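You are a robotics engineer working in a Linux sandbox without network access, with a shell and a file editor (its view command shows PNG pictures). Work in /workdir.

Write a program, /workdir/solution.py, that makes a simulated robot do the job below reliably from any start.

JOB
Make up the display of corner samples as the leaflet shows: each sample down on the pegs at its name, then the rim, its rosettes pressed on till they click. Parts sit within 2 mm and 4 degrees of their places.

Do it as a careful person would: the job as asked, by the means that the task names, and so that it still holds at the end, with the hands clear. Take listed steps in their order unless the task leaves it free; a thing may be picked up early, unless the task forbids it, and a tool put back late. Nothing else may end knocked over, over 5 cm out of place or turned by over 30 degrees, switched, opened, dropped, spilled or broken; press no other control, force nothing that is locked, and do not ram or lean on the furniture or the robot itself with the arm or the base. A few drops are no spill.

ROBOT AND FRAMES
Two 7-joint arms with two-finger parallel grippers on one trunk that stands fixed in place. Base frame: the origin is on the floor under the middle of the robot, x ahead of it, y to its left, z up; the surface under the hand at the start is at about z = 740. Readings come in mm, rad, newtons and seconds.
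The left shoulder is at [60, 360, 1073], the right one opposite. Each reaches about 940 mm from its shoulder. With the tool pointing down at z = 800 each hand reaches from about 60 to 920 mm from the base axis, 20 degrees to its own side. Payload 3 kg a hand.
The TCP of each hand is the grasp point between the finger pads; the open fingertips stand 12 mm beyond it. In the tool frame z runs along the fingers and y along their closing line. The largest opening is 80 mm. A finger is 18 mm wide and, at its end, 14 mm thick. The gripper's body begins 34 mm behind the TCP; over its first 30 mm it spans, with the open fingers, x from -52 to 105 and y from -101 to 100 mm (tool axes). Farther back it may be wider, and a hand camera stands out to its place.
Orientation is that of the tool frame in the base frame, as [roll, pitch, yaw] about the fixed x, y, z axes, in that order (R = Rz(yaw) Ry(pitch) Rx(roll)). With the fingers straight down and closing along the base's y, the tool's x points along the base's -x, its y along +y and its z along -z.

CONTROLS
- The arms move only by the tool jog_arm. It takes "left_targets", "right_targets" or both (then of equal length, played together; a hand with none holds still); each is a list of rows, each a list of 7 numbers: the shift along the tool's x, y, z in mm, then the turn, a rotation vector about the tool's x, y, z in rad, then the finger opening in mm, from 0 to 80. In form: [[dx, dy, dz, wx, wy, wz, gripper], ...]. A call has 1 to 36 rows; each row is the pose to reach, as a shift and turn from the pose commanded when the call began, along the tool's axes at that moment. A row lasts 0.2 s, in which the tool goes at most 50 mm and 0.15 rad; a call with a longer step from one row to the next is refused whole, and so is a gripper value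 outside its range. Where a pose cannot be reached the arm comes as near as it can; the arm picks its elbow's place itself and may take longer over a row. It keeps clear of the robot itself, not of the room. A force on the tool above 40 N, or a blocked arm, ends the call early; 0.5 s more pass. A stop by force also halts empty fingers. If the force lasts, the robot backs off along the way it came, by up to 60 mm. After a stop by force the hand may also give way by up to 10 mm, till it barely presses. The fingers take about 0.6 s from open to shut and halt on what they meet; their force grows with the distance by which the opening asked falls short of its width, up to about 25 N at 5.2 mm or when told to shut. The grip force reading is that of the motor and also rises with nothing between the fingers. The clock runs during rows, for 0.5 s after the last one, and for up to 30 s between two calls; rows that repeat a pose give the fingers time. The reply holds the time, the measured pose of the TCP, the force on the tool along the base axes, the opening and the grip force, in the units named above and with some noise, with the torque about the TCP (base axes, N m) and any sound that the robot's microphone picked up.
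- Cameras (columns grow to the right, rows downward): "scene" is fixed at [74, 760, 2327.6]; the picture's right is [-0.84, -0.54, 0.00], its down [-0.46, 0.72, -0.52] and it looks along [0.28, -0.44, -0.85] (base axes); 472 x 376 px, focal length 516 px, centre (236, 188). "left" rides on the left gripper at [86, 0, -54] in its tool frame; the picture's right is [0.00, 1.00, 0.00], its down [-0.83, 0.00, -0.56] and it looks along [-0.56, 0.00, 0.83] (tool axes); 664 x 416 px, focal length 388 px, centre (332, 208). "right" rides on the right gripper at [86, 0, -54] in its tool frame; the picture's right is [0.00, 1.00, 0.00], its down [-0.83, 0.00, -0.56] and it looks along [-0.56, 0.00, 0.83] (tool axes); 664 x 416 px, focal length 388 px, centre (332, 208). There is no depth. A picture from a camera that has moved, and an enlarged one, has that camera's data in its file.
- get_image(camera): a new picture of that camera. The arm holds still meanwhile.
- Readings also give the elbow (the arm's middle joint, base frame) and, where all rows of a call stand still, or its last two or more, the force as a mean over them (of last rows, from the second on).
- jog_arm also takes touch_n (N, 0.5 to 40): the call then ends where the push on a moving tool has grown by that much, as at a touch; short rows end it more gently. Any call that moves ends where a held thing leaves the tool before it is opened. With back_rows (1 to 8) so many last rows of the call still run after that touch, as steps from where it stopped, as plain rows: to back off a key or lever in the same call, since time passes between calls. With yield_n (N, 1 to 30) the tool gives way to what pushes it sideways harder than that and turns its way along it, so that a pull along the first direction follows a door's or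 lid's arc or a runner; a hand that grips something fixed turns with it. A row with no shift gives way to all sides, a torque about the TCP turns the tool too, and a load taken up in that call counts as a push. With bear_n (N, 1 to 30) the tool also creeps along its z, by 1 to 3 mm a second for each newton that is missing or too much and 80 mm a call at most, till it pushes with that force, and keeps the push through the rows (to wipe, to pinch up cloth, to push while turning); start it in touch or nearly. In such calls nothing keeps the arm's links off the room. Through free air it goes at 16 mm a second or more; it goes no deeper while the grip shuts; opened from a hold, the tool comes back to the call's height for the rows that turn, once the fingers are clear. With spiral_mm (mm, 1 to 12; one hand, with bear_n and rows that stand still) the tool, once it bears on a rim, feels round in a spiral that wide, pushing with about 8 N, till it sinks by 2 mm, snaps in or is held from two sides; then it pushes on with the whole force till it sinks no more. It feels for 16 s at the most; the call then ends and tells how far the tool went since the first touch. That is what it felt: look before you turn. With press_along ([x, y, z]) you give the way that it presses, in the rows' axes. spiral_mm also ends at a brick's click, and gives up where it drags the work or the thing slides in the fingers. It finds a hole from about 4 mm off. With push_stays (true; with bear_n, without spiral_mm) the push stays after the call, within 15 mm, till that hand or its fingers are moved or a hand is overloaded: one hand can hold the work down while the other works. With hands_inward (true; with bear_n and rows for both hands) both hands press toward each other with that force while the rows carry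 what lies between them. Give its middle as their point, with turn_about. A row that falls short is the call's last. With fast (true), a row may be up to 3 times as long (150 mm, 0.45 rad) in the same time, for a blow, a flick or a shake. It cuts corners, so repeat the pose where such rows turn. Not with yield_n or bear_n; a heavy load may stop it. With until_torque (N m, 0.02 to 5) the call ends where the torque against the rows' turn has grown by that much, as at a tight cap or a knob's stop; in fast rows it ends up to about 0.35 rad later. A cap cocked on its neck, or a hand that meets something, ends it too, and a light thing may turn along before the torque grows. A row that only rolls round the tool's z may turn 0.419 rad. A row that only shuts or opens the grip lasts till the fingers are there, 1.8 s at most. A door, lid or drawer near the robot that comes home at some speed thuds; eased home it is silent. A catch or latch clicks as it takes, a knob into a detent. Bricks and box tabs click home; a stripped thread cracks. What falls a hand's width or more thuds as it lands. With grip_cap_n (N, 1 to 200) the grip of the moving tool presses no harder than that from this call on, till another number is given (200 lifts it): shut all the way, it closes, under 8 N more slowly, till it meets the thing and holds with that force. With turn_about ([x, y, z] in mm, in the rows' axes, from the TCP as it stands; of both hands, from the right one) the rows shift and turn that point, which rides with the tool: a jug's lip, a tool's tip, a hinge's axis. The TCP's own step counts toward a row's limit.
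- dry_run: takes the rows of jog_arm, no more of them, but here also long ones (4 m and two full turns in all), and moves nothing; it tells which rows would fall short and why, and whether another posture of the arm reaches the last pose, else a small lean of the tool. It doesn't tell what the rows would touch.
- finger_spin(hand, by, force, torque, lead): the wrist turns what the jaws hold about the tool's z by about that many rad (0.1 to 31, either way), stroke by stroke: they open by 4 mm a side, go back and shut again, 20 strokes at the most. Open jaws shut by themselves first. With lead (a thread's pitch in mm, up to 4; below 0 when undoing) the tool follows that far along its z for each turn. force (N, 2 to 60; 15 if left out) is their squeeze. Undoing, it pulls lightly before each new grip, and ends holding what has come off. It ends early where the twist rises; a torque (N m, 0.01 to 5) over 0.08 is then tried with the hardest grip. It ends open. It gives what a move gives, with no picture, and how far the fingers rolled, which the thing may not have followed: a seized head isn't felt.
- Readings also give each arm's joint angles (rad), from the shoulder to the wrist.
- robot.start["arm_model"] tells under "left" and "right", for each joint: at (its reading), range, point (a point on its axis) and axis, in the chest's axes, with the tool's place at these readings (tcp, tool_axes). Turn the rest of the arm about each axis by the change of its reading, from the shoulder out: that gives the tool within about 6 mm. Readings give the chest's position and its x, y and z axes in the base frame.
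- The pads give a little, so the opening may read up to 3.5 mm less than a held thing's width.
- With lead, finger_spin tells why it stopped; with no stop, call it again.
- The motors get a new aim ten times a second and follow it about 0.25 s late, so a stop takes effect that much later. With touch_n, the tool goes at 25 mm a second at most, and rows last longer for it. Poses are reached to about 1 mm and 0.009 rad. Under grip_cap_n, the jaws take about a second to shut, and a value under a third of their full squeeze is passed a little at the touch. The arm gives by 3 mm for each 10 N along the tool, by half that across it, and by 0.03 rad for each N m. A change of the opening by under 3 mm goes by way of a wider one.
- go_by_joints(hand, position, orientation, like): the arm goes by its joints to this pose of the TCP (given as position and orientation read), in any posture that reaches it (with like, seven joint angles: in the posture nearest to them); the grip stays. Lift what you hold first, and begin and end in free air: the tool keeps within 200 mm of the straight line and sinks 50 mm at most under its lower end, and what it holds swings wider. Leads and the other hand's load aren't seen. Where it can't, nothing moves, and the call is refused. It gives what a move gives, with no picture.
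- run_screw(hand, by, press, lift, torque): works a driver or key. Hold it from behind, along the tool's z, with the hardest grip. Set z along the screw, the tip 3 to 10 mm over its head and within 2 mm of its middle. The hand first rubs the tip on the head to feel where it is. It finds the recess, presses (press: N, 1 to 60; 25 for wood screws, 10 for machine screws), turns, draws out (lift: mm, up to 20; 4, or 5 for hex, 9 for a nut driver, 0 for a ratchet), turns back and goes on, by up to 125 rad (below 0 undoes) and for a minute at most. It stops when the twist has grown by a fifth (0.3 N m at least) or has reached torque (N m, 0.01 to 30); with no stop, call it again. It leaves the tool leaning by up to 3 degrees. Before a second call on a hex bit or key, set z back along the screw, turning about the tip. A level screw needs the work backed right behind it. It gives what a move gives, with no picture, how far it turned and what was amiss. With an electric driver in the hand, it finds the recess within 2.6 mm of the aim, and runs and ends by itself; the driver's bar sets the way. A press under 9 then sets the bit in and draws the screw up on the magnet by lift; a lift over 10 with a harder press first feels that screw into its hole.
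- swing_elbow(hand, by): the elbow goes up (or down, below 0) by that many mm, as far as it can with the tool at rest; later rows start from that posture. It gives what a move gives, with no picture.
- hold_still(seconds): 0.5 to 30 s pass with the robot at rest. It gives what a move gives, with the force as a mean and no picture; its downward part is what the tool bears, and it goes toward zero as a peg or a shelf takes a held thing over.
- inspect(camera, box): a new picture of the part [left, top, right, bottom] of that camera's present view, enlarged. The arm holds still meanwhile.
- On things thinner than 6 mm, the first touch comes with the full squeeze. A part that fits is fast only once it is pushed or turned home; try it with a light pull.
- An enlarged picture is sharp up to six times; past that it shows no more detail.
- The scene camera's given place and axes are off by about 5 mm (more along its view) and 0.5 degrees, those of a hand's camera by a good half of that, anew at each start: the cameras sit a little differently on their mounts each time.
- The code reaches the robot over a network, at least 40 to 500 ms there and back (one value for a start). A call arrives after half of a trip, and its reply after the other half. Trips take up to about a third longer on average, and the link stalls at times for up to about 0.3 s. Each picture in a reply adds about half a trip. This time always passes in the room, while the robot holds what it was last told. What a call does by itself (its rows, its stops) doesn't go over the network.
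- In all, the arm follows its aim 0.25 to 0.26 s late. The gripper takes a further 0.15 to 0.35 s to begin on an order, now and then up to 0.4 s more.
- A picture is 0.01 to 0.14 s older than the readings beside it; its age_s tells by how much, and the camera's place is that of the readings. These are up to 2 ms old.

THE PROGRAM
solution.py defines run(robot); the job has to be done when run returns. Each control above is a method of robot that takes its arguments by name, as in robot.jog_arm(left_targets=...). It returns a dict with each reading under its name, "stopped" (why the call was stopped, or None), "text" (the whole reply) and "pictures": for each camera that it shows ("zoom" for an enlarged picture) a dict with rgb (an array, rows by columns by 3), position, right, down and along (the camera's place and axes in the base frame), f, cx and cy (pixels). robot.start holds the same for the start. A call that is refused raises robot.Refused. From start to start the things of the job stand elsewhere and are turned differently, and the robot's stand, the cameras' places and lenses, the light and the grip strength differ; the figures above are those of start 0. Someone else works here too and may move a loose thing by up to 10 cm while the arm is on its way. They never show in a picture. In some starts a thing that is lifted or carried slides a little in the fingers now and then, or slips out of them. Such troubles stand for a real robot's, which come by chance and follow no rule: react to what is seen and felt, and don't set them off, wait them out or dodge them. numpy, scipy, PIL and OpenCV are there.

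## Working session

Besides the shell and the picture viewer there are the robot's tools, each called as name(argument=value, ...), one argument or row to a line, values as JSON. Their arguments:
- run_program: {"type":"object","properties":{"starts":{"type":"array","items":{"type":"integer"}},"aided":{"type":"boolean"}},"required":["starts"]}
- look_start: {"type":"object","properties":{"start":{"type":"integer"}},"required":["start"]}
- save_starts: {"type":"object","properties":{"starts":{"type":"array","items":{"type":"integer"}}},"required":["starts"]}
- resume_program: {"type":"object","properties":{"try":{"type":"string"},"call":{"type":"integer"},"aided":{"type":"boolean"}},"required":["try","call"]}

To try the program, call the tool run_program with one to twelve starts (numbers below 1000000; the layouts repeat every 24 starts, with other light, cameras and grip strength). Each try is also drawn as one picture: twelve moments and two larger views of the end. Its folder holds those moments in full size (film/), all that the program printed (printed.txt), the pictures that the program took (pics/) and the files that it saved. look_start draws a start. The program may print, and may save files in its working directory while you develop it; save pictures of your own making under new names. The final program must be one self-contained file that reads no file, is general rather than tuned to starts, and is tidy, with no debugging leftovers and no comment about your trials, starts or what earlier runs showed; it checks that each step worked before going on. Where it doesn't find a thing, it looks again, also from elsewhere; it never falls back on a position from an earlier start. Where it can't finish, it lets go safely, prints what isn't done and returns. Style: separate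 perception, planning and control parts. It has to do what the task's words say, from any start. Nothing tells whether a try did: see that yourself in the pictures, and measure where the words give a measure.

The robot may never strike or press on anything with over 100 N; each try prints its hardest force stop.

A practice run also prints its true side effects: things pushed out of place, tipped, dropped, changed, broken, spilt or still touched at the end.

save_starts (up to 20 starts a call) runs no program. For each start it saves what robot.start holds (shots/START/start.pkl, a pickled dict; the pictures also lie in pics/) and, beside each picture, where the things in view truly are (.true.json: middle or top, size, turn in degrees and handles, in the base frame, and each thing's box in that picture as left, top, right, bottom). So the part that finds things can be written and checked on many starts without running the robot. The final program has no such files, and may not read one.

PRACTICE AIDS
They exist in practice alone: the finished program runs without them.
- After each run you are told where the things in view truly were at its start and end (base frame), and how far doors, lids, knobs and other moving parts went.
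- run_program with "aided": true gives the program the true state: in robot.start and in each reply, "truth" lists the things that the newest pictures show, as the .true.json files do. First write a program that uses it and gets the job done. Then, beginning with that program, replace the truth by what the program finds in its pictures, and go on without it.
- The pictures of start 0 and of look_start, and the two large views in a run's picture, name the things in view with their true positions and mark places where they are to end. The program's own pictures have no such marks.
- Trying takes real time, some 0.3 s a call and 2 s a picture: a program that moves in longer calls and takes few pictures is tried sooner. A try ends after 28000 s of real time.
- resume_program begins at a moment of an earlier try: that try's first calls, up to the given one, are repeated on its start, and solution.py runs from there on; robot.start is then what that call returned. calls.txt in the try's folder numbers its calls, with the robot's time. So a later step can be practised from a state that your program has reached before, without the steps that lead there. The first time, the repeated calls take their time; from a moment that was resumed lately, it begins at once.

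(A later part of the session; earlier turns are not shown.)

```bash
cd /workdir && cat src/25_board.py src/30_find.py
```

```text
# ======================================================================================
# Perception: the board, and the cameras' calibration on it
# ======================================================================================

class Grid:
    """A level raster: rows run along the base's x, columns along its y."""

    def __init__(self, low, high, cell):
        self.low, self.cell = np.asarray(low, float), cell
        self.shape = tuple(np.maximum(np.ceil((high - self.low) / cell), 1).astype(int))

    def points(self, z):
        index = np.stack(np.indices(self.shape), -1)
        return np.dstack([self.low + index * self.cell, np.full(self.shape, z)])

    def index(self, points):
        return (np.asarray(points)[..., :2] - self.low) / self.cell

    def fill(self, image, corners, value):
        outline = cv2.convexHull(np.rint(self.index(corners)[:, ::-1] * 16).astype(np.int32))
        cv2.fillConvexPoly(image, outline, value, shift=4)


def grid_under(view, z, cell):
    """The raster that covers what a view shows of the level z, as far as it shows it well."""
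    corners = view.on_level(view.size * [[0, 0], [0, 1], [1, 0], [1, 1]], z)[:, :2]
    reach = 1.5 * (view.eye[2] - z)
    corners = np.clip(corners, view.eye[:2] - reach, view.eye[:2] + reach)
    return Grid(corners.min(0), corners.max(0), cell)


def top_view(view, grid, z, covers=()):
    """The view's features laid out on the level z, and where no finger or cover hides it."""
    points = grid.points(z)
    pixels = view.project(points)
    clear = np.ones(view.rgb.shape[:2], np.uint8)
    fingers = [apply(view.tool, box_corners(b, 1.5)) for b in finger_boxes(view.gap)]
    for corners in [*fingers, *covers]:
        cv2.fillConvexPoly(clear, cv2.convexHull(view.project(corners).astype(np.int32)), 0)
    valid = cv2.remap(clear, (pixels - 0.5).astype(np.float32), None, cv2.INTER_NEAREST) > 0
    valid &= (points - view.eye) @ view.pose[:3, 2] > 1
    blur = max(0.7, round(0.8 * grid.cell * view.f / (view.eye[2] - z)) / 2)
    return view.read(pixels, blur), valid


def board_pattern(yaw, cell):
    """A small picture of the empty board turned by yaw: brightness, and wood against felt."""
    grid = Grid((-240, -240), (241, 241), cell)
    light, wood = np.zeros(grid.shape, np.float32), np.zeros(grid.shape, np.float32)

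    def paint(image, where, b, value):
        grid.fill(image, apply(flat_pose(0, 0, 0, yaw) @ where, box_corners(b)), value)

    paint(wood, np.eye(4), BOARD.boxes[0], 1)
    paint(wood, np.eye(4), BOARD.boxes[0] - [0, 0, 0, 21, 21, 0], -0.3)
    for slot in SLOTS.values():
        for leg in SHAPES["black"].boxes:
            paint(light, slot, leg, -1)
        paint(light, slot, box((13, 63), (2, 16), (0, 1)), 2)
    return [cv2.GaussianBlur(image - image.mean() * (image != 0) / (image != 0).mean(), (0, 0), 1)
            for image in (light, wood)]


def find_board(views, z):
    """The fit of the board, looked for near the level z."""
    best = (-np.inf,)
    for view in views:
        grid = grid_under(view, z, 4.0)
        values, valid = top_view(view, grid, z)
        light = np.clip(values[..., 0] - cv2.medianBlur(values[..., 0], 5), -0.2, 0.2)
        warm = np.clip(warmth(values) - np.median(warmth(values)[valid]), -0.3, 0.3)
        for yaw in np.arange(-180, 180, 3) * DEG:
            score = sum(cv2.filter2D(image * valid * share, -1, pattern, borderType=cv2.BORDER_CONSTANT)
                        for image, share, pattern in zip((light, warm), (1, 0.2), board_pattern(yaw, 4.0)))
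            peak = np.unravel_index(score.argmax(), score.shape)
            if score[peak] > best[0]:
                best = (score[peak], view, flat_pose(*grid.points(z)[peak], yaw))
    return fit_shape(BOARD, best[2], [best[1]], [7, 7, 12, 0.01, 0.01, 0.04])


def felt_colour(view, board):
    """The camera's red, green and blue on the strip of felt between the two rows."""
    points = apply(board, [(0, y, 0) for y in np.arange(-150, 150, 3.0)])
    pixels = view.project(points[view.sees(points)]).astype(int)
    return view.rgb[pixels[:, 1], pixels[:, 0]]


def calibrate(views, board):
    """Sets each camera's error so that all its views show one level board. Gives the board."""
    cameras = list({id(view.camera): view.camera for view in views}.values())
    sightings = []
    for view in views:
        own = fit_shape(BOARD, board, [view], [8, 8, 8, 0.02, 0.02, 0.03])
        if own.quality > 0.5 and own.seen > 500:
            scan = EdgeScan(view, BOARD, own.pose, (), 2.0)
            places, worth = scan.match(np.zeros(scan.count), max(0.8, 0.4 * np.median(scan.scale)))
            sightings.append((view, scan, scan.pixels + scan.across * places[:, None], worth))

    def unpack(x):
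        errors = {id(c): pose(*e.reshape(2, 3)) for c, e in zip(cameras, x[4:].reshape(-1, 6))}
        return flat_pose(*board[:3, 3] + x[:3], yaw_of(board) + x[3]), errors

    def residuals(x):
        where, errors = unpack(x)
        out = [0.3 * (x[4:].reshape(-1, 6) / [3, 3, 3, 0.006, 0.006, 0.006]).ravel()]
        for view, scan, pixels, worth in sightings:
            eye = pose(-view.camera.shift) @ view.stated @ errors[id(view.camera)]
            local = apply(inverse(eye) @ where, scan.local)
            miss = view.centre + view.f * local[:, :2] / local[:, 2:] - pixels
            out.append((miss * scan.across).sum(1) * worth)
        return np.concatenate(out)

    start = np.zeros(4 + 6 * len(cameras))
    rough = least_squares(residuals, start, x_scale="jac").x
    result = least_squares(residuals, rough, loss="soft_l1", f_scale=0.3, x_scale="jac")
    where, errors = unpack(result.x)
    for camera in cameras:
        camera.error = errors[id(camera)]
    for view in views:
        view.update()
    for camera in cameras:
        felt = [felt_colour(view, where) for view in views if view.camera is camera]
        camera.white = np.median(np.vstack(felt), axis=0)
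    return where


def camera_from(pairs):
    """A camera's stated mount, from pairs of the tool's pose and the camera's stated pose."""
    tools, cameras = (np.array(poses) for poses in zip(*pairs))
    terms = np.vstack([np.c_[tool[:3, :3], np.eye(3)] for tool in tools] + [0.05 * np.eye(6)[3:]])
    solution = np.linalg.lstsq(terms, np.r_[(cameras - tools)[:, :3, 3].ravel(), 0, 0, 0])[0]
    turns = Rotation.from_matrix([(inverse(t) @ c)[:3, :3] for t, c in pairs])
    return Camera(pose(solution[:3], turns.mean().as_rotvec()), solution[3:])


# ======================================================================================
# Perception: finding the loose parts
# ======================================================================================

CELL = 2.0
ALONG_X, ALONG_Y, HOLE, WOOD = range(4)
# Outlines seen from above, as strokes (what is seen, from, to, offset, weight) about the origin.
OUTLINES = {
    "sample": [stroke for d in (ALONG_X, ALONG_Y) for stroke in (
        (d, 4, 82, 0, 1), (d, 22, 82, 18, 1), (d, 2, 16, 85, 0.7))],
    **{kind: [(WOOD, 8 - n / 2, n / 2 - 8, 0, 1)] + [stroke for s in (1, -1) for stroke in (
        (ALONG_X, 8 - n / 2, n / 2 - 8, s * 11, 1), (ALONG_Y, -8, 8, s * n / 2, 0.3),
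        (HOLE, s * (n / 2 - 11), s * (n / 2 - 11), 0, 0.8))] for kind, n in RAIL_LENGTH.items()},
}
UNSEEN = 0.35
LEAN_DOUBT = 0.1       # what a leaning fit gains from its freedom alone
LEAST_QUALITY, MOST_MISS, MOST_COST = 0.42, 5.0, -3.0     # for a sighting to count


def soften(values, half):
    return values ** 2 / (values ** 2 + half ** 2)


def spot_map(channel, inner, outer):
    """By how much the disc round each cell exceeds nearly all of a ring round it."""
    disc = cv2.GaussianBlur(channel, (0, 0), inner / CELL)
    smooth = cv2.GaussianBlur(channel, (0, 0), 0.6)
    ring = [np.roll(smooth, np.rint(p[:2]).astype(int), (0, 1)) for p in circle(0, 0, 0, outer / CELL, 12)]
    return np.maximum(disc - np.sort(ring, axis=0)[-2], 0)


def edge_maps(values):
    """How plainly each cell lies on or beside an edge along x, and one along y."""
    slopes = [cv2.Sobel(values, -1, 1 - axis, axis, ksize=1) for axis in (0, 1)]
    maps = []
    for axis in (0, 1):
        across, along = (np.sqrt(cv2.transform(cv2.blur(slope, (1, 5) if axis == 0 else (5, 1)) ** 2,
                                               np.ones((1, 3))))
                         for slope in (slopes[axis], slopes[1 - axis]))
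        strength = soften(np.maximum(across - 2 * along, 0), 0.1)
        maps.append(cv2.dilate(strength, np.ones((1, 3) if axis == 0 else (3, 1))))
    return maps


def outline_score(sums, strokes, quarter, pad):
    """The mean over the strokes, turned by so many quarter turns, for the origin at each cell."""
    rows, columns = np.array(sums[0][0].shape) - 2 * pad
    turn = np.linalg.matrix_power([[0, -1], [1, 0]], quarter)
    score = 0
    for kind, start, end, offset, weight in strokes:
        ends = np.array([(start, offset), (end, offset)])[:, ::-1 if kind == ALONG_Y else 1] @ turn.T
        low, high = np.sort(np.rint(ends / CELL).astype(int), axis=0) + pad
        axis = (quarter + (kind == ALONG_Y)) % 2
        table = sums[axis if kind < HOLE else kind][axis]
        low[axis] -= 1
        total = [table[i:i + rows, j:j + columns] for i, j in (low, high)]
        score = score + (total[1] - total[0]) * (weight / (high[axis] - low[axis]))
    return score / sum(stroke[4] for stroke in strokes)


def peaks(score, least, apart):
    tops = (score > least) & (score >= cv2.dilate(score, np.ones((apart, apart))))
    return np.argwhere(tops)


def outline_hints(view, kinds, z):
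    """Places on the level z where the view shows such outlines: (score, kind, pose)."""
    if not kinds:
        return []
    grid = grid_under(view, z, CELL)
    values, valid = top_view(view, grid, z)
    holes = cv2.dilate(soften(spot_map(-values[..., 0], 1.2, 7), 0.15), np.ones((5, 5)))
    marks = np.array([holes, np.clip(4 * warmth(values) - 1, 0, 1), valid], np.float32)
    size, pad = int(np.hypot(*grid.shape)), int(RAIL_LENGTH["long"] / 2 / CELL) + 3
    hints = []
    for angle in np.arange(0, 90, 2 if set(kinds) & set(RAIL_LENGTH) else 5) * DEG:
        turn = pose(turn=angle * UP)[:2, :2]
        origin = np.array(grid.shape) / 2 - turn @ [size / 2, size / 2]
        warp = np.c_[turn[::-1, ::-1], origin[::-1]]
        turned, holes, wood, known = (
            cv2.warpAffine(image, warp, (size, size), flags=cv2.WARP_INVERSE_MAP | cv2.INTER_LINEAR)
            for image in (values, *marks))
        known = cv2.erode(known, np.ones((5, 5))) > 0.99
        maps = [np.where(known, m, np.float32(UNSEEN)) for m in (*edge_maps(turned), holes, wood)]
        sums = [[np.pad(m, pad, constant_values=UNSEEN).cumsum(axis) for axis in (0, 1)] for m in maps]
        for kind in kinds:
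            for quarter in range(4 if kind == "sample" else 2):
                score = outline_score(sums, OUTLINES[kind], quarter, pad).astype(np.float32)
                for cell in peaks(score, 0.6, 7):
                    x, y = grid.low + (turn @ cell + origin) * CELL
                    hints.append((score[tuple(cell)], kind,
                                  flat_pose(x, y, z, angle + quarter * np.pi / 2)))
    return hints


def rosette_hints(view, z):
    """Places on the level z where the view shows a small patch as yellow as brass."""
    grid = grid_under(view, z, CELL)
    values, valid = top_view(view, grid, z)
    yellow = np.where(valid, -values[..., 2], np.median(-values[..., 2][valid]))
    score = soften(spot_map(yellow, 5, 17), 0.12) * valid
    return [(score[tuple(cell)], "rosette", flat_pose(*grid.low + cell * CELL, z, 0))
            for cell in peaks(score, 0.35, 7)]


def covered_share(shape, where, other_shape, other_where):
    """How much of one shape lies within the other's outline, seen from above."""
    local = apply(inverse(other_where) @ where, shape.skin)[:, None, :2]
    inside = np.abs(local - other_shape.boxes[:, :2]) < other_shape.boxes[:, 3:5]
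    return inside.all(2).any(1).mean()


def best_views(shape, where, views):
    """The few views that show the shape largest and most fully."""
    points = apply(where, shape.skin)
    middle = points.mean(0)
    shares = [view.sees(points).mean() for view in views]
    worth = [share * view.f * (view.eye - middle)[2] / np.sum((view.eye - middle) ** 2)
             for view, share in zip(views, shares)]
    return [views[k] for k in np.argsort(worth)[::-1][:4] if shares[k] > 0.3]


def resting_fit(name, guesses, views, hulls, slack):
    """The fit of a part that lies flat as in one of the guesses or, failing that, leans."""
    shape = SHAPES[name]
    lever = np.abs(shape.points - shape.middle).max(0)
    turn = 0 if name == "rosette" else min(slack / lever[0], 0.15)
    fits = [fit_shape(shape, guess, views, [slack, slack, 0, 0, 0, turn], hulls) for guess in guesses]
    flat = max(fits, key=lambda fit: fit.quality)
    if flat.quality > (LEAST_QUALITY if name == "rosette" else 0.8):
        return flat
    roll, pitch = min(6 / lever[1], 0.25), min(8 / lever[0], 0.25)
    starts = [flat.pose]
    if name in RAIL_LENGTH:
        starts += [raised(flat.pose, 4) @ pose(shape.middle, (angle, 0, 0)) @ pose(-shape.middle)
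                   for angle in (-0.45, 0.45)]
    leaning = max((fit_shape(shape, start, views, [4, 4, 5, roll, pitch, turn / 2], hulls,
                             frame=start @ pose(shape.middle)) for start in starts),
                  key=lambda fit: fit.quality)
    off_level = np.ptp(apply(leaning.pose, shape.skin)[:, 2] - apply(flat.pose, shape.skin)[:, 2]) > 3
    off_level |= abs(leaning.pose[2, 3] - flat.pose[2, 3]) > 4
    if off_level and leaning.quality > flat.quality + LEAN_DOUBT:
        leaning.quality -= LEAN_DOUBT
        return leaning
    return flat


def colour_miss(name, colour):
    """How unlike the part's own colour this one is; glare and shade count for little."""
    own = np.array(COLOURS[name])
    vivid = np.clip(colour[1:] @ own[1:] / (own[1:] @ own[1:] + 0.01), 0.7, 1.3)
    return np.linalg.norm([(colour[0] - own[0]) / 0.3, (vivid - 1) / 0.4,
                           *(colour[1:] - vivid * own[1:]) / 0.1])
```

```bash
cd /workdir && cat src/35_scene.py src/40_reach.py
```

```text
# ======================================================================================
# Perception: the scene
# ======================================================================================

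@dataclass(eq=False)
class Part:
    name: str
    pose: np.ndarray = None      # None while its place is unknown
    place: int = None            # which of its places on the board it sits in

    @property
    def shape(self):
        return SHAPES[self.name]

    @property
    def middle(self):
        return apply(self.pose, self.shape.middle)

    def corners(self, margin=0.0):
        return [apply(self.pose, box_corners(b, margin)) for b in self.shape.boxes]


def title(part):
    return {"sample": f"the {part.name} sample", "rosette": "a rosette"}.get(kind_of(part.name), f"a {part.name} rail")


def strongest_step(points, values, frame, span, width):
    """The straight line, nearly across the frame's x, beyond which the values rise most.

    Gives the rise, and a frame on the line whose x points beyond it.
    """
    best = (0.0, None)
    edges = np.arange(span[0] - width, span[1] + width + 1)
    for angle in np.arange(-8, 8.1, 0.5) * DEG:
        turned = frame @ pose(turn=angle * UP)
        x = (points - turned[:3, 3]) @ turned[:3, 0]
        count, total = (np.r_[0, np.histogram(x, edges, weights=w)[0].cumsum()] for w in (None, values))
        means = (total[width:] - total[:-width]) / (count[width:] - count[:-width] + 30 * width)
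        rise = means[width:] - means[:-width]
        if rise.max() > best[0]:
            best = (rise.max(), turned @ pose((span[0] + rise.argmax(), 0, 0)))
    return best


class Scene:
    """What is known of the table and the things on it."""

    TALL = 1500.0

    def __init__(self, board):
        self.board = board
        self.table = board[2, 3] - BOARD_THICKNESS
        self.parts = [Part(name) for name in KIT]
        self.grid = Grid(board[:2, 3] - (560, 800), board[:2, 3] + (420, 800), 1.0)
        self.floor = np.full(self.grid.shape, np.inf, np.float32)   # lowest height seen, over the table
        self.ground = np.full(self.grid.shape, self.table + TRAY_HEIGHT, np.float32)
        self.fixed = np.zeros(self.grid.shape, np.float32)          # leaflet and walls
        self.table_colour = None

    def known(self, without=()):
        return [part for part in self.parts if part.pose is not None and part not in without]

    def missing(self):
        return [part for part in self.parts if part.pose is None]

    def hulls_round(self, name, where, without=()):
        """The hulls of the parts that lie near enough to hide some of this one."""
        own = apply(where, SHAPES[name].skin[::5])
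        return [planes for part in self.known(without)
                if cdist(own, apply(part.pose, part.shape.skin[::5])).min() < 50
                for planes in world_hulls(part.shape, part.pose)]

    def levels_at(self, point):
        """The heights at which something may lie flat there."""
        beyond = (np.abs(apply(inverse(self.board), point)[:2]) - BOARD.boxes[0, 3:5]).max()
        on_board = [self.board[2, 3] + h for h in (0, PEG_HEIGHT, RAIL_HEIGHT, 20)] if beyond < 10 else []
        return on_board + ([self.table, self.table + TRAY_HEIGHT] if beyond > -10 else [])

    # ---- the parts

    def check(self, part, where, views):
        """The fit of the part close round that pose. None where the views show no such part there."""
        hulls = self.hulls_round(part.name, where, [part])
        turn = 0 if part.name == "rosette" else 2.5 / part.shape.points[:, 0].max()
        fit = fit_shape(part.shape, where, views, [3, 3, 0, 0, 0, turn], hulls)
        colour = skin_colour(part.shape, fit.pose, views, hulls)
        there = fit.quality > LEAST_QUALITY - 0.1 and colour is not None
        return fit if there and colour_miss(part.name, colour) < MOST_MISS else None

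    def refit(self, part, views, slack):
        """Measures a loose part again. Tells whether it is still there, and is what it was taken for."""
        levels = sorted(self.levels_at(part.middle), key=lambda z: abs(z - part.pose[2, 3]))[:3]
        guesses = [part.pose] * int(tilt_of(part.pose) > 0.02)
        guesses += [flat_pose(*part.pose[:2, 3], z, yaw_of(part.pose)) for z in levels]
        alike = {other.name: other for other in self.parts
                 if other.place is None and kind_of(other.name) == kind_of(part.name)}
        misfits = self.misfits(sorted(alike), guesses, views, slack, [part])
        if not misfits:
            return False
        name = min(misfits, key=lambda name: misfits[name][1] - 1.5 * (name == part.name))
        if name == part.name:
            part.pose = misfits[name][0]
        elif misfits[name][1] < MOST_COST:
            part.pose, alike[name].pose = alike[name].pose, misfits[name][0]
        return name == part.name

    def update(self, views):
        """Forgets the loose parts that these views show to be gone, and looks for all missing ones."""
        for part in self.known():
            points = apply(part.pose, part.shape.skin)
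            showing = [view for view in best_views(part.shape, part.pose, views)
                       if view.sees(points).mean() > 0.7 and np.linalg.norm(view.eye - part.middle) < 450]
            if part.place is None and showing and not self.check(part, part.pose, showing):
                part.pose = None
        self.search(views)
        self.read_floor(views)

    def is_taken(self, kind, where):
        """Whether a known part, the board's own pattern or the leaflet accounts for that outline."""
        shape = SHAPES["black" if kind == "sample" else kind]
        others = [(part.shape, part.pose, 0.3) for part in self.known()
                  if where[2, 3] < part.pose[2, 3] + 12]
        if kind != "rosette":
            others += [(SHAPES[name], self.board @ seat, 0.7)
                       for name in set(KIT) - {"rosette"} for seat in seats_of(name)]
        feet = apply(inverse(self.board) @ where, shape.skin * [1, 1, 0])
        sunk = (feet[:, 2] < -5) & (np.abs(feet[:, :2]) < BOARD.boxes[0, 3:5] - 2).all(1)
        return (sunk.mean() > 0.1 or self.fixed[tuple(self.cells(feet.mean(0) + self.board[:3, 3]))] > self.table + 5
                or any(covered_share(shape, where, *other[:2]) > other[2] for other in others))

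    def misfits(self, names, guesses, views, slack, without=()):
        """Fits one thing. Gives its pose and its misfit under each name that might be its own."""
        shape = SHAPES[names[0]]
        views, hulls = best_views(shape, guesses[0], views), self.hulls_round(names[0], guesses[0], without)
        colour = skin_colour(shape, guesses[0], views, hulls)
        if colour is None:
            return {}
        likeliest = min(names, key=lambda name: colour_miss(name, colour))
        first = resting_fit(likeliest, guesses, views, hulls, slack)
        colour = skin_colour(shape, first.pose, views, hulls)
        if colour is None or first.quality < LEAST_QUALITY - 0.1:
            return {}
        doubt = LEAN_DOUBT * (tilt_of(first.pose) > 0.01)
        fits = {name: fit_shape(SHAPES[name], first.pose, views, [1, 1, 0, 0, 0, 0.01], hulls)
                for name in names if colour_miss(name, colour) < MOST_MISS}
        return {name: (fit.pose, colour_miss(name, colour) - 12 * (fit.quality - doubt))
                for name, fit in fits.items() if fit.quality - doubt > LEAST_QUALITY}

    def sightings(self, kind, hints, views, count):
        """The misfits of the things at the best hints."""
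        names = sorted({part.name for part in self.missing() if kind_of(part.name) == kind})
        shape, tried, found = SHAPES[names[0]], [], []
        for _, where, view in sorted(hints, key=lambda hint: -hint[0]):
            middle = apply(where, shape.middle * [1, 1, 0])
            ray = (middle - view.eye) / (middle - view.eye)[2]
            guesses = [pose(ray * (z + shape.middle[2] * 1.5 - where[2, 3]) - shape.middle[2] * 1.5 * UP) @ where
                       for z in self.levels_at(middle)]
            guesses = [guess for guess in guesses if not self.is_taken(kind, guess)]
            if not guesses or any(covered_share(shape, where, shape, other) > 0.75 for other in tried):
                continue
            tried.append(where)
            found.append({name: entry for name, entry in self.misfits(names, guesses, views, 6.0).items()
                          if not self.is_taken(kind, entry[0])})
            if len(tried) == count:
                break
        return [names for names in found if names]

    def search(self, views):
        """Looks for the missing parts in these views."""
        z = self.table + 18
        kinds = [kind for kind in (*OUTLINES, "rosette")
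                 if any(kind_of(part.name) == kind for part in self.missing())]
        hints = [(*hint, view) for view in views for hint in
                 outline_hints(view, [kind for kind in kinds if kind in OUTLINES], z)
                 + (rosette_hints(view, z) if "rosette" in kinds else [])]
        for group in (["sample"], ["short", "long"], ["rosette"]):
            found = []
            for kind in set(group) & set(kinds):
                own = [(score, where, view) for score, what, where, view in hints if what == kind]
                count = sum(kind_of(part.name) == kind for part in self.missing())
                found += self.sightings(kind, own, views, count + 7)
            self.name_sightings([part for part in self.missing() if kind_of(part.name) in group], found)

    def name_sightings(self, wanted, found):
        """Gives each wanted part the sighting that suits it, no two in the same spot."""
        kept = []
        for names in sorted(found, key=lambda names: min(cost for _, cost in names.values())):
            name = min(names, key=lambda n: names[n][1])
            shape, where = SHAPES[name], names[name][0]
            if all(covered_share(shape, where, *other[:2]) < 0.3 for other in kept):
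                kept.append((shape, where, names))
        costs = np.array([[names.get(part.name, (None, 0))[1] for *_, names in kept] for part in wanted])
        for i, j in zip(*linear_sum_assignment(np.minimum(costs, 0).reshape(len(wanted), len(kept)))):
            if costs[i, j] < MOST_COST:
                wanted[i].pose = kept[j][2][wanted[i].name][0]
                wanted[i].cost = costs[i, j]

    # ---- the table, the leaflet and the walls

    def cells(self, points):
        index = np.rint(self.grid.index(points)).astype(int)
        return np.moveaxis(np.clip(index, 0, np.array(self.grid.shape) - 1), -1, 0)

    def table_samples(self, views):
        """Points on the table's level and what the views show there."""
        points, values = [], []
        for view in views:
            grid = grid_under(view, self.table, 1.7)
            seen, valid = top_view(view, grid, self.table)
            points.append(grid.points(self.table)[valid])
            values.append(seen[valid])
        return np.vstack(points), np.vstack(values)

    def find_surroundings(self, views):
        """The table's colour in front of the board, the leaflet behind it, and walls beside it."""
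        points, values = self.table_samples(views)
        x, y, _ = apply(inverse(self.board), points).T
        self.table_colour = np.median(values[(x < -165) & (x > -260) & (abs(y) < 250)], axis=0)
        values = values - self.table_colour
        cells = self.grid.points(self.table)
        behind = (x > POST_X) & (abs(y) < 2 * POST_Y)
        paper = (values[:, 1:].sum(1) > 0.1) & (warmth(values) < 0.3) & (values[:, 0] > -0.2)
        middle = behind & (abs(y) < POST_Y)
        rise, foot = strongest_step(points[middle], paper[middle] * 1.0, self.board, (165, 380), 10)
        if rise > 0.25:
            depth, along, _ = apply(inverse(foot), points[behind & paper]).T
            along = along[(depth > 2) & (depth < 10)]
            centre = max(range(-120, 120, 2), key=lambda c: (abs(along - c) < LEAFLET_WIDTH / 2).sum())
            self.leaflet = foot @ pose((0, centre, -BOARD_THICKNESS))
            for spread in ([12, 40, 0, 0, 0, 0.06], [3, 6, 0, 0, 0, 0.02]):
                self.leaflet = fit_shape(LEAFLET, self.leaflet, views, spread).pose
            depth, along, _ = np.moveaxis(apply(inverse(self.leaflet), cells), -1, 0)
            height = np.minimum(depth / np.tan(LEAFLET_LEAN), LEAFLET_HEIGHT * np.cos(LEAFLET_LEAN))
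            self.fixed[:] = np.where((depth > 0) & (abs(along) < LEAFLET_WIDTH / 2 + 1),
                                     self.table + height, 0)
        plain = (np.abs(values[:, 1:]).max(1) < 0.15) & (x < POST_X + 100)
        self.walls = []
        for side in (1, -1):
            outer = plain & (side * y > 2 * POST_Y)
            rise, foot = strongest_step(points[outer], -warmth(values[outer]),
                                        self.board @ pose(turn=side * np.pi / 2 * UP), (450, 750), 20)
            if rise < 0.02:
                continue
            beyond = apply(inverse(foot), points)[:, 0]
            if np.median(warmth(values[(beyond > 0) & (beyond < 20)])) < -0.02:
                self.walls.append((rise, foot))
                self.fixed[apply(inverse(foot), cells)[..., 0] > 0] = self.TALL
        self.fixed[-1] = self.TALL

    def read_floor(self, views):
        """Notes where the views show bare table, a tray, or something blue that may stand tall.

        A spot is bare if the table shows at it, or behind the point a tray's height above it.
        """
        covers = [corners for part in self.known() for corners in part.corners(2.0)]
        for view in views:
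            under = grid_under(view, self.table, 1.0)
            low, high = self.cells(under.low), self.cells(under.low + under.shape)
            window = Grid(self.grid.low + low, self.grid.low + high, 1.0)
            floor = self.floor[low[0]:low[0] + window.shape[0], low[1]:low[1] + window.shape[1]]
            for level in (0, TRAY_HEIGHT - 1):
                values, valid = top_view(view, window, self.table + level, covers)
                values -= self.table_colour
                bare = (abs(warmth(values) + 0.04) < 0.2) & (abs(values[..., 1:].sum(2)) < 0.14)
                blue = cv2.morphologyEx(np.uint8(warmth(values) < -0.3), cv2.MORPH_OPEN, np.ones((15, 15)))
                height = np.where(cv2.medianBlur(np.uint8(bare), 3), 0, np.where(blue, self.TALL, TRAY_HEIGHT))
                np.minimum(floor, height, out=floor, where=valid, casting="unsafe")
        apart, nearest = distance_transform_edt(np.isinf(self.floor), return_indices=True)
        floor = np.where(apart < 25, self.floor[tuple(nearest)], TRAY_HEIGHT)
        heap = binary_fill_holes(cv2.morphologyEx(np.uint8(floor == self.TALL), cv2.MORPH_CLOSE, np.ones((15, 15))))
        heap = np.uint8(heap)
        heap_height = np.minimum(12 + 0.8 * cv2.distanceTransform(heap, cv2.DIST_L2, 5), 80)
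        self.ground = np.float32(self.table + np.where(heap, heap_height, floor))

    def mark_taken(self, shape, where):
        """Notes that something unknown lies under that shape."""
        for b in shape.boxes:
            for layer, base in ((self.floor, 0), (self.ground, self.table)):
                self.grid.fill(layer, apply(where, box_corners(b)), base + TRAY_HEIGHT)

    def heights(self, without=()):
        """The height of the topmost thing at each cell of the grid."""
        heights = self.ground.copy()
        for part in self.known():
            if part.pose[2, 3] < self.table + 2:
                for corners in part.corners(0.5):
                    self.grid.fill(heights, corners, self.table)
        solids = [apply(self.board, box_corners(b)) for b in BOARD.boxes]
        solids += [corners for part in self.known(without) for corners in part.corners()]
        for corners in sorted(solids, key=lambda corners: corners[:, 2].max()):
            self.grid.fill(heights, corners, corners[:, 2].max())
        return np.maximum(heights, self.fixed)


# ======================================================================================
# Planning: what a hand can reach, and what it would touch
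# ======================================================================================

SIDES = ("left", "right")
SIDE_SIGN = {"left": 1, "right": -1}            # which way along y each arm stands
DOWN = np.diag([-1.0, 1.0, -1.0, 1.0])          # the tool with its fingers straight down
WRIST_BACK, WRIST_ASIDE, WRIST_REACH = 207.0, 88.0, 719.0
TWIST_RANGE = (-109 * DEG, 199 * DEG)
MID_TWIST = np.mean(TWIST_RANGE)


def tool_pose(position, yaw, lean=(0, 0, 0)):
    """The tool pointing down, turned by yaw and then leant by a level rotation vector."""
    return pose(position, lean) @ pose(turn=yaw * UP) @ DOWN


def tool_yaw(tools):
    return np.arctan2(-tools[..., 1, 0] - tools[..., 0, 1], tools[..., 1, 1] - tools[..., 0, 0])


def tool_lean(tool):
    axis = np.cross(-UP, tool[:3, 2])
    return unit(axis) * np.arctan2(np.linalg.norm(axis), -tool[2, 2])


@dataclass
class Reach:
    """One arm's range. Its twist is the tool's turn about its own axis, counted inward."""
    side: str
    shoulder: np.ndarray

    def wrist(self, tools):
        """The way from the shoulder to the wrist, and how far the arm must stretch for it."""
        wrist = tools[..., :3, 3] - WRIST_BACK * tools[..., :3, 2] - self.shoulder
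        along = (wrist * tools[..., :3, 2]).sum(-1)
        return wrist, np.hypot(along, np.sqrt((wrist ** 2).sum(-1) - along ** 2) - WRIST_ASIDE)

    def twist(self, tools, near=MID_TWIST):
        wrist, stretch = self.wrist(tools)
        forearm = wrist - np.multiply.outer(np.sqrt(np.maximum(WRIST_REACH ** 2 - stretch ** 2, 0)), UP) / 2
        x, y = ((forearm * tools[..., :3, k]).sum(-1) for k in (0, 1))
        return nearest_angle(SIDE_SIGN[self.side] * np.arctan2(y, -x), near)

    def yaw(self, tool, near):
        """The tool's yaw with as many whole turns as the wrist has there."""
        x, y, _ = self.wrist(tool)[0]
        return nearest_angle(tool_yaw(tool), np.arctan2(y, x) - SIDE_SIGN[self.side] * self.twist(tool, near))

    def spare(self, tools):
        """How far inside the arm's range each pose lies; a degree of twist counts as 2 mm."""
        (wrist, stretch), twist = self.wrist(tools), self.twist(tools)
        own_half = SIDE_SIGN[self.side] * tools[..., 1, 3] + 0.6 * tools[..., 0, 3] - 130
        return np.min([WRIST_REACH - stretch, np.linalg.norm(wrist[..., :2], axis=-1) - 240, own_half,
                       2 * (twist - TWIST_RANGE[0]) / DEG, 2 * (TWIST_RANGE[1] - twist) / DEG], axis=0)

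    def strain(self, tools):
        """A cost that grows toward the edge of the range, and is infinite beyond it."""
        spare = self.spare(tools)
        return np.where(spare < 3, np.inf, (np.maximum(50 - spare, 0) / 25) ** 2)

    def path(self, start, goal, step, turn_step, twist=MID_TWIST):
        """Poses on the straight way to the goal, turning the way that the wrist's range allows."""
        ends = [np.r_[tool[:3, 3], self.yaw(tool, near), tool_lean(tool)]
                for tool, near in ((start, twist), (goal, MID_TWIST))]
        change = ends[1] - ends[0]
        turn = abs(change[3]) + np.linalg.norm(change[4:])
        count = int(max(np.linalg.norm(change[:3]) / step, turn / turn_step)) + 1
        return [tool_pose(v[:3], v[3], v[4:]) for v in np.linspace(*ends, count + 1)[1:]]


def surface_points(boxes, spacing):
    points = []
    for b in boxes:
        axes = [np.linspace(-1, 1, int(2 * half / spacing) + 2) for half in b[3:]]
        cube = np.stack(np.meshgrid(*axes), -1).reshape(-1, 3)
        points.append(b[:3] + b[3:] * cube[np.abs(cube).max(1) == 1])
    return np.vstack(points)


# The gripper's body with its camera, and the wrist, in the tool's frame.
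HAND = np.vstack([
    surface_points([box((-19, 19), (-94, 94), (-44, -34)), box((-22, 22), (-102, 102), (-70, -44)),
                    box((-53, -22), (-18, 18), (-84, -47)), box((76, 108), (-14, 14), (-85, -49))], 10),
    surface_points([box((-27, 27), (-102, 102), (-135, -70)), box((27, 76), (-8, 8), (-100, -65))], 20),
    surface_points([box((-50, 50), (-50, 50), (-300, -105))], 34)])


@cache
def finger_points(gap):
    boxes = finger_boxes(gap)
    return np.vstack([surface_points(boxes[:2], 3.7), surface_points(boxes[2:], 6)])


class Room:
    """The scene's heights, for asking whether something fits."""

    def __init__(self, scene, without=()):
        self.scene, self.heights, self.widened = scene, scene.heights(without), {}

    def overlap(self, where, points, slack):
        """By how much these points must rise to be clear of all that is within slack of them."""
        if slack not in self.widened:
            outline = cv2.MORPH_ELLIPSE if slack < 8 else cv2.MORPH_RECT
            self.widened[slack] = cv2.dilate(self.heights,
                                             cv2.getStructuringElement(outline, (2 * slack + 1,) * 2))
        points = apply(where, points)
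        return (self.widened[slack][tuple(self.scene.cells(points))] - points[:, 2]).max()

    def hand_fits(self, tool, gap, slack):
        return (self.overlap(tool, finger_points(gap), slack) < -0.5
                and self.overlap(tool, HAND, slack + 1) < -1)
```

```bash
cd /workdir && cat src/45_plan.py src/50_arm.py
```

```text
# ======================================================================================
# Planning: grips, moves and routes
# ======================================================================================

@dataclass(frozen=True)
class Grip:
    width: float
    most_rise: float      # how much higher than usual the fingers may take it


GRIPS = {"sample": Grip(LEG_WIDTH, 4.0), "short": Grip(RAIL_WIDTH, 5.0), "long": Grip(RAIL_WIDTH, 5.0),
         "rosette": Grip(2 * ROSETTE_PROFILE[0][0], 1.5)}
LEANS = np.array([0, 10, -10, 20, -20, 26, -26, 32, 38, 43]) * DEG      # about the closing line
SIDE_ROLL = 12 * DEG
TIP_CLEARANCE, TIP_BEYOND, FINGER_HALF = 2.7, 11.5, 9.0
# The room that the open fingers leave round the part, the room round them, and what that costs.
PICK_ROOMS = ((8, 4, 0), (6, 2, 1.5), (3, 1, 5))


@dataclass(eq=False)
class Hold:
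    """A way to hold a part."""
    spot: np.ndarray      # a frame under the gripped spot, in the part's frame; y is the closing line
    tool: np.ndarray      # the tool in the part's frame
    cost: float
    exact: bool           # whether the part's place in the hand is known well enough to seat it


def grip_spots(name):
    """Where a part can be gripped: (frame, cost, whether it may be seated so)."""
    if name == "rosette":
        return [(np.eye(4), 0, True)]
    if name in SLOTS:
        # Near a leg's end, with the corner toward the camera, the fingers fit between neighbours.
        return [(flat_pose(*((along, 9) if leg == 0 else (9, along)), 0, (leg + back) * np.pi / 2),
                 0.3 * back + (70 - along) / 20, along == 70 and not back)
                for leg in (0, 1) for along in (70, 55, 40) for back in (0, 2)]
    # Beside a seated rail there is room for a finger only between the samples' ends.
    between = FIRST_TIP_Y - LEG * np.sqrt(0.5) - SLOT_PITCH * np.arange(0.5, 5)
    seating = [0, ROW_X] if name == "short" else abs(between)
    others = [0, 45, 90, 120, RAIL_LENGTH[name] / 2 - 32]
    return [(pose((along, 0, 0)), (along / 70) ** 2, exact) for exact, spots in ((True, seating), (False, others))
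            for along in sorted({sign * spot for spot in spots for sign in (1, -1)})]


@cache
def holds_of(name):
    holds = []
    for spot, cost, exact in grip_spots(name):
        for lean in LEANS:
            height = TIP_CLEARANCE + TIP_BEYOND * np.cos(lean) + FINGER_HALF * abs(np.sin(lean))
            tool = spot @ tool_pose(height * UP, 0, (0, lean, 0))
            inside = np.abs(apply(tool, HAND)[:, None] - SHAPES[name].boxes[:, :3]) < SHAPES[name].boxes[:, 3:] + 4
            if not inside.all(2).any():
                holds.append(Hold(spot, tool, cost + (lean / (15 * DEG)) ** 2, exact))
    return holds


def centred_between_pads(where, hold):
    """A part's pose in the tool's frame, once the pads have turned and pushed it to lie between them."""
    spot = where @ hold.spot @ pose(7 * UP)
    wanted = np.sign(spot[1, 1]) * np.array([0, 1, 0])
    turn = pose(turn=np.cross(spot[:3, 1], wanted))
    return pose(spot[:3, 3] * [1, 0, 1]) @ turn @ pose(-spot[:3, 3]) @ where


@dataclass(eq=False)
class Pick:
    side: str
    hold: Hold
    stance: np.ndarray    # the part's pose, of those that are alike the one that the hold refers to
    tool: np.ndarray
    opening: float
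    cost: float
    square: bool          # whether the fingers meet the part just as the hold has it


@dataclass(eq=False)
class Ending:
    """A way to bring a part to its place."""
    side: str
    hold: Hold
    target: np.ndarray    # the part's pose when it is let go
    place: int
    cost: float


@dataclass(eq=False)
class Move:
    part: Part
    pick: Pick
    target: np.ndarray
    place: int = None     # None where the part is only set aside


def release_poses(name):
    """Poses about its seat at which a part may be let go, with their costs.

    A long rail may be let go once it is on the posts, where the hand can't follow it down.
    """
    poses = [(np.eye(4), 0)]
    if name == "long":
        poses += [(pose(rise * UP) @ pose(10 * UP, (roll * DEG, 0, 0)) @ pose(-10 * UP), 1 + abs(roll) / 3)
                  for rise, roll in ((4, 0), (4, 4), (4, -4), (8, 0), (8, 4), (8, -4), (8, 8), (8, -8))]
    return poses


class Planner:
    def __init__(self, scene, reaches):
        self.scene, self.reaches = scene, reaches
        self.failed = []      # poses of the tool at which a grip went wrong

    # ---- taking a part up

    def pick_at(self, name, hold, stance, roll, room):
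        """The tool's pose, opening and cost for this hold, rolled about the part. None if blocked."""
        grip = GRIPS[kind_of(name)]
        pivot = hold.spot @ pose(7 * UP)
        tool = stance @ pivot @ pose(turn=(roll, 0, 0)) @ inverse(pivot) @ hold.tool
        doubt = 6 * sum(np.linalg.norm(other[:3, 3] - tool[:3, 3]) < 12
                        and np.linalg.norm(turn_of(inverse(other) @ tool)) < 0.4 for other in self.failed)
        for play, slack, cost in PICK_ROOMS:
            opening = round(grip.width + 2 * play + 10 * abs(np.sin(roll)))
            rise = max(room.overlap(tool, finger_points(opening), slack) + 1.2, 0)
            if rise <= grip.most_rise and room.hand_fits(raised(tool, rise), opening, slack):
                return raised(tool, rise), opening, cost + rise + doubt, rise < 1 and abs(roll) < 0.01
        return None

    def picks(self, part, room, holds, rolled):
        """The free ways to take the part with these holds; rolled: also with the hand rolled."""
        for hold in holds:
            stances = part.pose @ likenesses(part.name)
            strains = {side: reach.strain(stances @ hold.tool) for side, reach in self.reaches.items()}
            for k, stance in enumerate(stances):
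                if min(strain[k] for strain in strains.values()) == np.inf and not rolled:
                    continue
                slant = np.arcsin((stance @ hold.spot)[2, 1])
                rolls = {0, -slant / 2, -slant, SIDE_ROLL - slant, -SIDE_ROLL - slant} if rolled else {0}
                for roll in rolls if part.name != "rosette" else {-slant}:
                    found = self.pick_at(part.name, hold, stance, roll, room)
                    for side, reach in self.reaches.items() if found else ():
                        tool, opening, cost, square = found
                        cost += hold.cost + reach.strain(tool) + (roll / (6 * DEG)) ** 2 / 2
                        if cost < np.inf:
                            yield Pick(side, hold, stance, tool, opening, cost, square)

    # ---- putting it down

    def endings(self, part):
        """For each arm, hold and free place, the best way to seat the part."""
        room, name = Room(self.scene, [part]), part.name
        taken = {other.place for other in self.scene.parts if other.name == name and other is not part}
        releases, release_costs = zip(*release_poses(name))
        gap = round(GRIPS[kind_of(name)].width)
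        rooms = ((gap + 8, 3, 0), (gap, 1, 1))
        endings = []
        for place, seat in enumerate(seats_of(name)):
            if place in taken:
                continue
            targets = (self.scene.board @ seat @ likenesses(name)[:, None] @ releases).reshape(-1, 4, 4)
            for hold in holds_of(name):
                for side, reach in self.reaches.items() if hold.exact else ():
                    tools = targets @ hold.tool
                    costs = hold.cost + reach.strain(tools) + np.resize(release_costs, len(tools))
                    best = None
                    for k in np.argsort(costs):
                        if costs[k] >= (best.cost if best else np.inf):
                            break
                        extra = next((cost for opening, slack, cost in rooms
                                      if room.hand_fits(tools[k], opening, slack)), np.inf)
                        extra += 3 * (room.overlap(tools[k], HAND, 6) > -2)
                        if costs[k] + extra < (best.cost if best else np.inf):
                            best = Ending(side, hold, targets[k], place, costs[k] + extra)
                    endings += [best] if best else []
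        return sorted(endings, key=lambda ending: ending.cost)

    def free_poses(self, part, room):
        """Poses on the bare table in front of the board with room round the part, and their costs."""
        scene = self.scene
        room_round = cv2.distanceTransform((room.heights < scene.table + 1).astype(np.uint8), cv2.DIST_L2, 5)
        x, y = np.mgrid[-350:-170:15, -480:481:15].reshape(2, -1)
        middles = apply(scene.board, np.c_[x, y, np.full(len(x), -BOARD_THICKNESS)])
        outline = surface_points(part.shape.boxes * [1, 1, 0, 1, 1, 0], 20) - part.shape.middle * [1, 1, 0]
        poses, costs = [], []
        for yaw in np.arange(0, 360, 30 if part.name in RAIL_LENGTH else 45) * DEG:
            turn = flat_pose(0, 0, 0, yaw)
            around = room_round[tuple(scene.cells(middles[:, None] + apply(turn, outline)))].min(1)
            for middle, free in zip(middles[around > 18], around[around > 18]):
                poses.append(pose(middle) @ turn @ pose(-part.shape.middle * [1, 1, 0]))
                costs.append(max(36 - free, 0) / 3)
        return np.array(poses).reshape(-1, 4, 4), np.array(costs)

    def parking(self, part, grips, endings, room):
        """Where to set the part aside, so that it can be seated from there.

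        grips: (side, tool in the part's frame, cost). Gives the number of the grip to use, and the pose.
        """
        poses, costs = self.free_poses(part, room)
        onward = np.full(len(poses), 30.0)
        for ending in endings[:24]:
            tools = poses[:, None] @ likenesses(part.name)[::3 if part.name == "rosette" else 1] @ ending.hold.tool
            way = np.linalg.norm(poses[:, :2, 3] - ending.target[:2, 3], axis=1) / 300
            onward = np.minimum(onward, ending.cost + way + self.reaches[ending.side].strain(tools).min(1))
        costs = costs + onward + np.linalg.norm(poses[:, :2, 3] - part.pose[:2, 3], axis=1) / 300
        totals = np.array([cost + costs + self.reaches[side].strain(poses @ tool) for side, tool, cost in grips])
        opening = round(GRIPS[kind_of(part.name)].width + 14)
        for index in np.argsort(totals, axis=None)[:300]:
            i, j = np.unravel_index(index, totals.shape)
            if totals[i, j] < np.inf and room.overlap(poses[j] @ grips[i][1], finger_points(opening), 6) < 2 \
                    and room.overlap(poses[j] @ grips[i][1], HAND, 10) < -3:
                return i, poses[j]
        return None

    # ---- what to do next

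    def seating_move(self, part, endings, room):
        if tilt_of(part.pose) > 2 * DEG:
            return None
        best, move = np.inf, None
        picks = self.picks(part, room, list({ending.hold: 0 for ending in endings}), rolled=False)
        for pick in picks:
            for ending in endings:
                way = np.linalg.norm(ending.target[:2, 3] - part.middle[:2]) / 300
                cost = pick.cost + ending.cost - pick.hold.cost + way
                if (pick.square and pick.hold is ending.hold and pick.side == ending.side and cost < best
                        and cost < endings[0].cost + 12):
                    best, move = cost, Move(part, pick, ending.target, ending.place)
        return move

    def parking_move(self, part, endings, room):
        picks = [pick for pick in self.picks(part, room, holds_of(part.name), rolled=False)
                 if tilt_of(part.pose) < 2 * DEG]
        picks = picks or list(self.picks(part, room, holds_of(part.name), rolled=True))
        picks = [pick for side in SIDES
                 for pick in sorted((p for p in picks if p.side == side), key=lambda p: p.cost)[:10]]
        found = picks and self.parking(part, [(p.side, p.hold.tool, p.cost) for p in picks], endings, room)
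        return Move(part, picks[found[0]], found[1]) if found else None

    def hindrances(self, part, waiting):
        """The fewest loose parts, nearest first, without which this one could be taken."""
        own = apply(part.pose, part.shape.skin)
        apart = {other: cdist(own, apply(other.pose, other.shape.skin)).min()
                 for other in self.scene.known(waiting) if other.place is None}
        near = sorted((other for other in apart if apart[other] < 60), key=apart.get)
        for group in [[other] for other in near] + [near] * (len(near) > 1):
            room = Room(self.scene, [part, *group])
            holds = [hold for hold in holds_of(part.name) if hold.cost < 5]
            if any(self.picks(part, room, holds, rolled=tilt_of(part.pose) > 2 * DEG)):
                yield from group

    def next_move(self, part, waiting=()):
        """The move that seats the part or, failing that, brings that nearer. None if there is none.

        waiting: the parts that this one is in the way of; it is then only set aside.
        """
        room, endings = Room(self.scene, [part]), self.endings(part)
        move = (not waiting and self.seating_move(part, endings, room)) or self.parking_move(part, endings, room)
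        if move:
            return move
        waiting = [*waiting, part]
        moves = (self.next_move(other, waiting) for other in self.hindrances(part, waiting))
        return next(filter(None, moves), None)

    # ---- routes and poses for the empty hand

    def route(self, side, start, goal, opening, load=None):
        """A free way to the goal: for each leg its end, and whether it passes close to something.

        load: the part held, and its pose in the tool's frame.
        """
        reach, scene = self.reaches[side], self.scene
        room = Room(scene, [load[0]] if load else [])
        points = np.vstack([HAND, surface_points(finger_boxes(opening), 8)]
                           + ([apply(load[1], surface_points(load[0].shape.boxes, 10))] if load else []))

        def in_the_open(tool):
            x, y, _ = apply(inverse(scene.board), tool[:3, 3])
            return pose(scene.board[:3, :3] @ [min(x, -130) - x, np.clip(y, -250, 250) - y, 0]) @ tool

        best, legs = np.inf, None
        for height in scene.table + np.array([85, 130, 200]):
            first, last = (raised(tool, max(height - tool[2, 3], 0)) for tool in (start, goal))
            for via in ([], [in_the_open(first)], [in_the_open(last)], [in_the_open(first), in_the_open(last)]):
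                stops = [first, *via, last]
                paths = [reach.path(a, b, 20, 0.08) for a, b in zip(stops, stops[1:])]
                whole = np.vstack(paths)
                cost = len(whole) + 3 * len(via) + (height - scene.table) / 10
                cost += np.maximum(-reach.spare(whole), 0).sum()
                tight = [False] * len(paths)
                for k, path in enumerate(paths):
                    for tool in path:
                        if cost < best and room.overlap(tool, points, 20) > -15:
                            tight[k] = True
                            cost += 10 if room.overlap(tool, points, 1) < -5 else np.inf
                if cost < best:
                    best, legs = cost, list(zip(stops + [goal], [True, *tight, True]))
        return legs

    def lookout(self, side, mount, point, distance, yaw, pitch):
        """A free pose, as near as may be to the one asked, from which the camera looks at the point."""
        room, choices = Room(self.scene), []
        for turn in np.arange(-180, 180, 30):
            for tilt in (30, 15, 0, -15, -30):
                for farther in (1, 1.25, 1.6):
                    tool = look_pose(mount, point, distance * farther, yaw + turn * DEG, tilt * DEG)
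                    cost = (abs(turn) / 30 + abs(tilt - pitch / DEG) / 12 + 5 * (farther - 1)
                            + self.reaches[side].strain(tool))
                    choices.append((cost, tool))
        for cost, tool in sorted(choices, key=lambda choice: choice[0]):
            if (cost < np.inf and room.overlap(tool, HAND, 20) < -20
                    and room.overlap(tool, finger_points(80), 20) < -20):
                return tool
        return None

    def press_pose(self, point):
        """The arm and the pose with which the shut fingertips rest on that point."""
        room, choices = Room(self.scene), []
        for yaw in np.arange(0, 360, 30) * DEG:
            for lean in LEANS[:5]:
                height = TIP_BEYOND * np.cos(lean) + FINGER_HALF * abs(np.sin(lean))
                tool = flat_pose(*point, yaw) @ tool_pose(height * UP, 0, (0, lean, 0))
                tool[:2, 3] += point[:2] - apply(tool, (FINGER_HALF * np.sign(tool[2, 0].round(3)) * -1, 0, TIP_BEYOND))[:2]
                choices += [(reach.strain(tool) + (lean / (8 * DEG)) ** 2, side, tool)
                            for side, reach in self.reaches.items()]
        for cost, side, tool in sorted(choices, key=lambda choice: choice[0]):
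            if cost < np.inf and room.hand_fits(raised(tool, 1.5), 0, 3):
                return side, tool
        return None


def look_pose(mount, point, distance, yaw, pitch):
    """The tool's pose at which its camera has the point in the middle of its picture."""
    tool = flat_pose(0, 0, 0, yaw) @ pose(turn=(0, pitch, 0)) @ DOWN
    tool[:3, 3] = point - apply(tool @ mount, (0, 0, distance))
    return tool


# ======================================================================================
# Control: one arm
# ======================================================================================

class Link:
    """The robot and its newest readings."""

    def __init__(self, robot):
        self.robot, self.readings = robot, dict(robot.start)

    def call(self, control, **arguments):
        reply = getattr(self.robot, control)(**arguments)
        self.readings.update(reply)
        return reply


class Arm:
    MAX_ROWS, MAX_TURN = 19, 0.13

    def __init__(self, link, side):
        self.link, self.side = link, side
        shoulder = np.array(link.readings["arm_model"][side]["point"][0])
        self.reach = Reach(side, link.readings["chest position"]
                           + shoulder @ np.array(link.readings["chest axes"]))
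        self.opening = float(np.clip(self.gap, 0, 80))
        self.load = None      # the part held, and its pose in the tool's frame
        self.camera = camera_from([(self.pose, stated_camera(link.readings["pictures"][side]))])

    def reading(self, name):
        return np.array(self.link.readings[f"{self.side}_{name}"], float)

    @property
    def pose(self):
        return pose(self.reading("position"),
                    Rotation.from_euler("xyz", self.reading("orientation")).as_rotvec())

    @property
    def gap(self):
        return float(self.reading("finger_gap"))

    def miss(self, target):
        """How far the tool is from the target, in mm and rad."""
        error = inverse(self.pose) @ target
        return np.linalg.norm(error[:3, 3]), np.linalg.norm(turn_of(error))

    def jog(self, poses, **options):
        steps = [inverse(self.pose) @ where for where in poses]
        rows = [[*map(float, np.r_[step[:3, 3], turn_of(step)]), self.opening] for step in steps]
        return self.link.call("jog_arm", **{f"{self.side}_targets": rows}, **options)

    def path_to(self, target, step):
        return self.reach.path(self.pose, target, step, self.MAX_TURN, -self.reading("joint angles")[6])

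    def move(self, target, opening=None, step=40.0, rest=1, **options):
        """Goes straight to the target and rests there for some rows. Gives the last reply."""
        if opening is not None:
            self.opening = float(opening)
        for _ in range(6):
            path = self.path_to(target, step)
            last = len(path) <= self.MAX_ROWS
            reply = self.jog(path + [target] * rest if last else path[:self.MAX_ROWS], **options)
            if last or reply["stopped"]:
                break
        return reply

    def align(self, target, tolerance=0.3):
        """Takes out what a move has left over. Tells whether the tool is at the target."""
        for _ in range(4):
            shift, turn = self.miss(target)
            if shift < tolerance and turn < tolerance / 100:
                return True
            if self.move(target, step=10, rest=3, touch_n=10)["stopped"]:
                return False
        shift, turn = self.miss(target)
        return shift < 1.2 and turn < 0.012

    def set_fingers(self, opening):
        """Opens or shuts the fingers and waits till they have come to rest."""
        self.opening = float(opening)
        for _ in range(4):
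            self.link.call("jog_arm", **{f"{self.side}_targets": [[0.0] * 6 + [self.opening]] * 2})
            if abs(self.gap - opening) < 1.5 or self.reading("gripper_force") > 10:
                break

    def look(self, zoom=None):
        """A view from the hand's camera; zoom is a box of its picture to enlarge."""
        if zoom is None:
            picture = self.link.call("get_image", camera=self.side)["pictures"][self.side]
        else:
            picture = self.link.call("inspect", camera=self.side, box=zoom)["pictures"]["zoom"]
        return View(picture, self.camera, self.gap)
```

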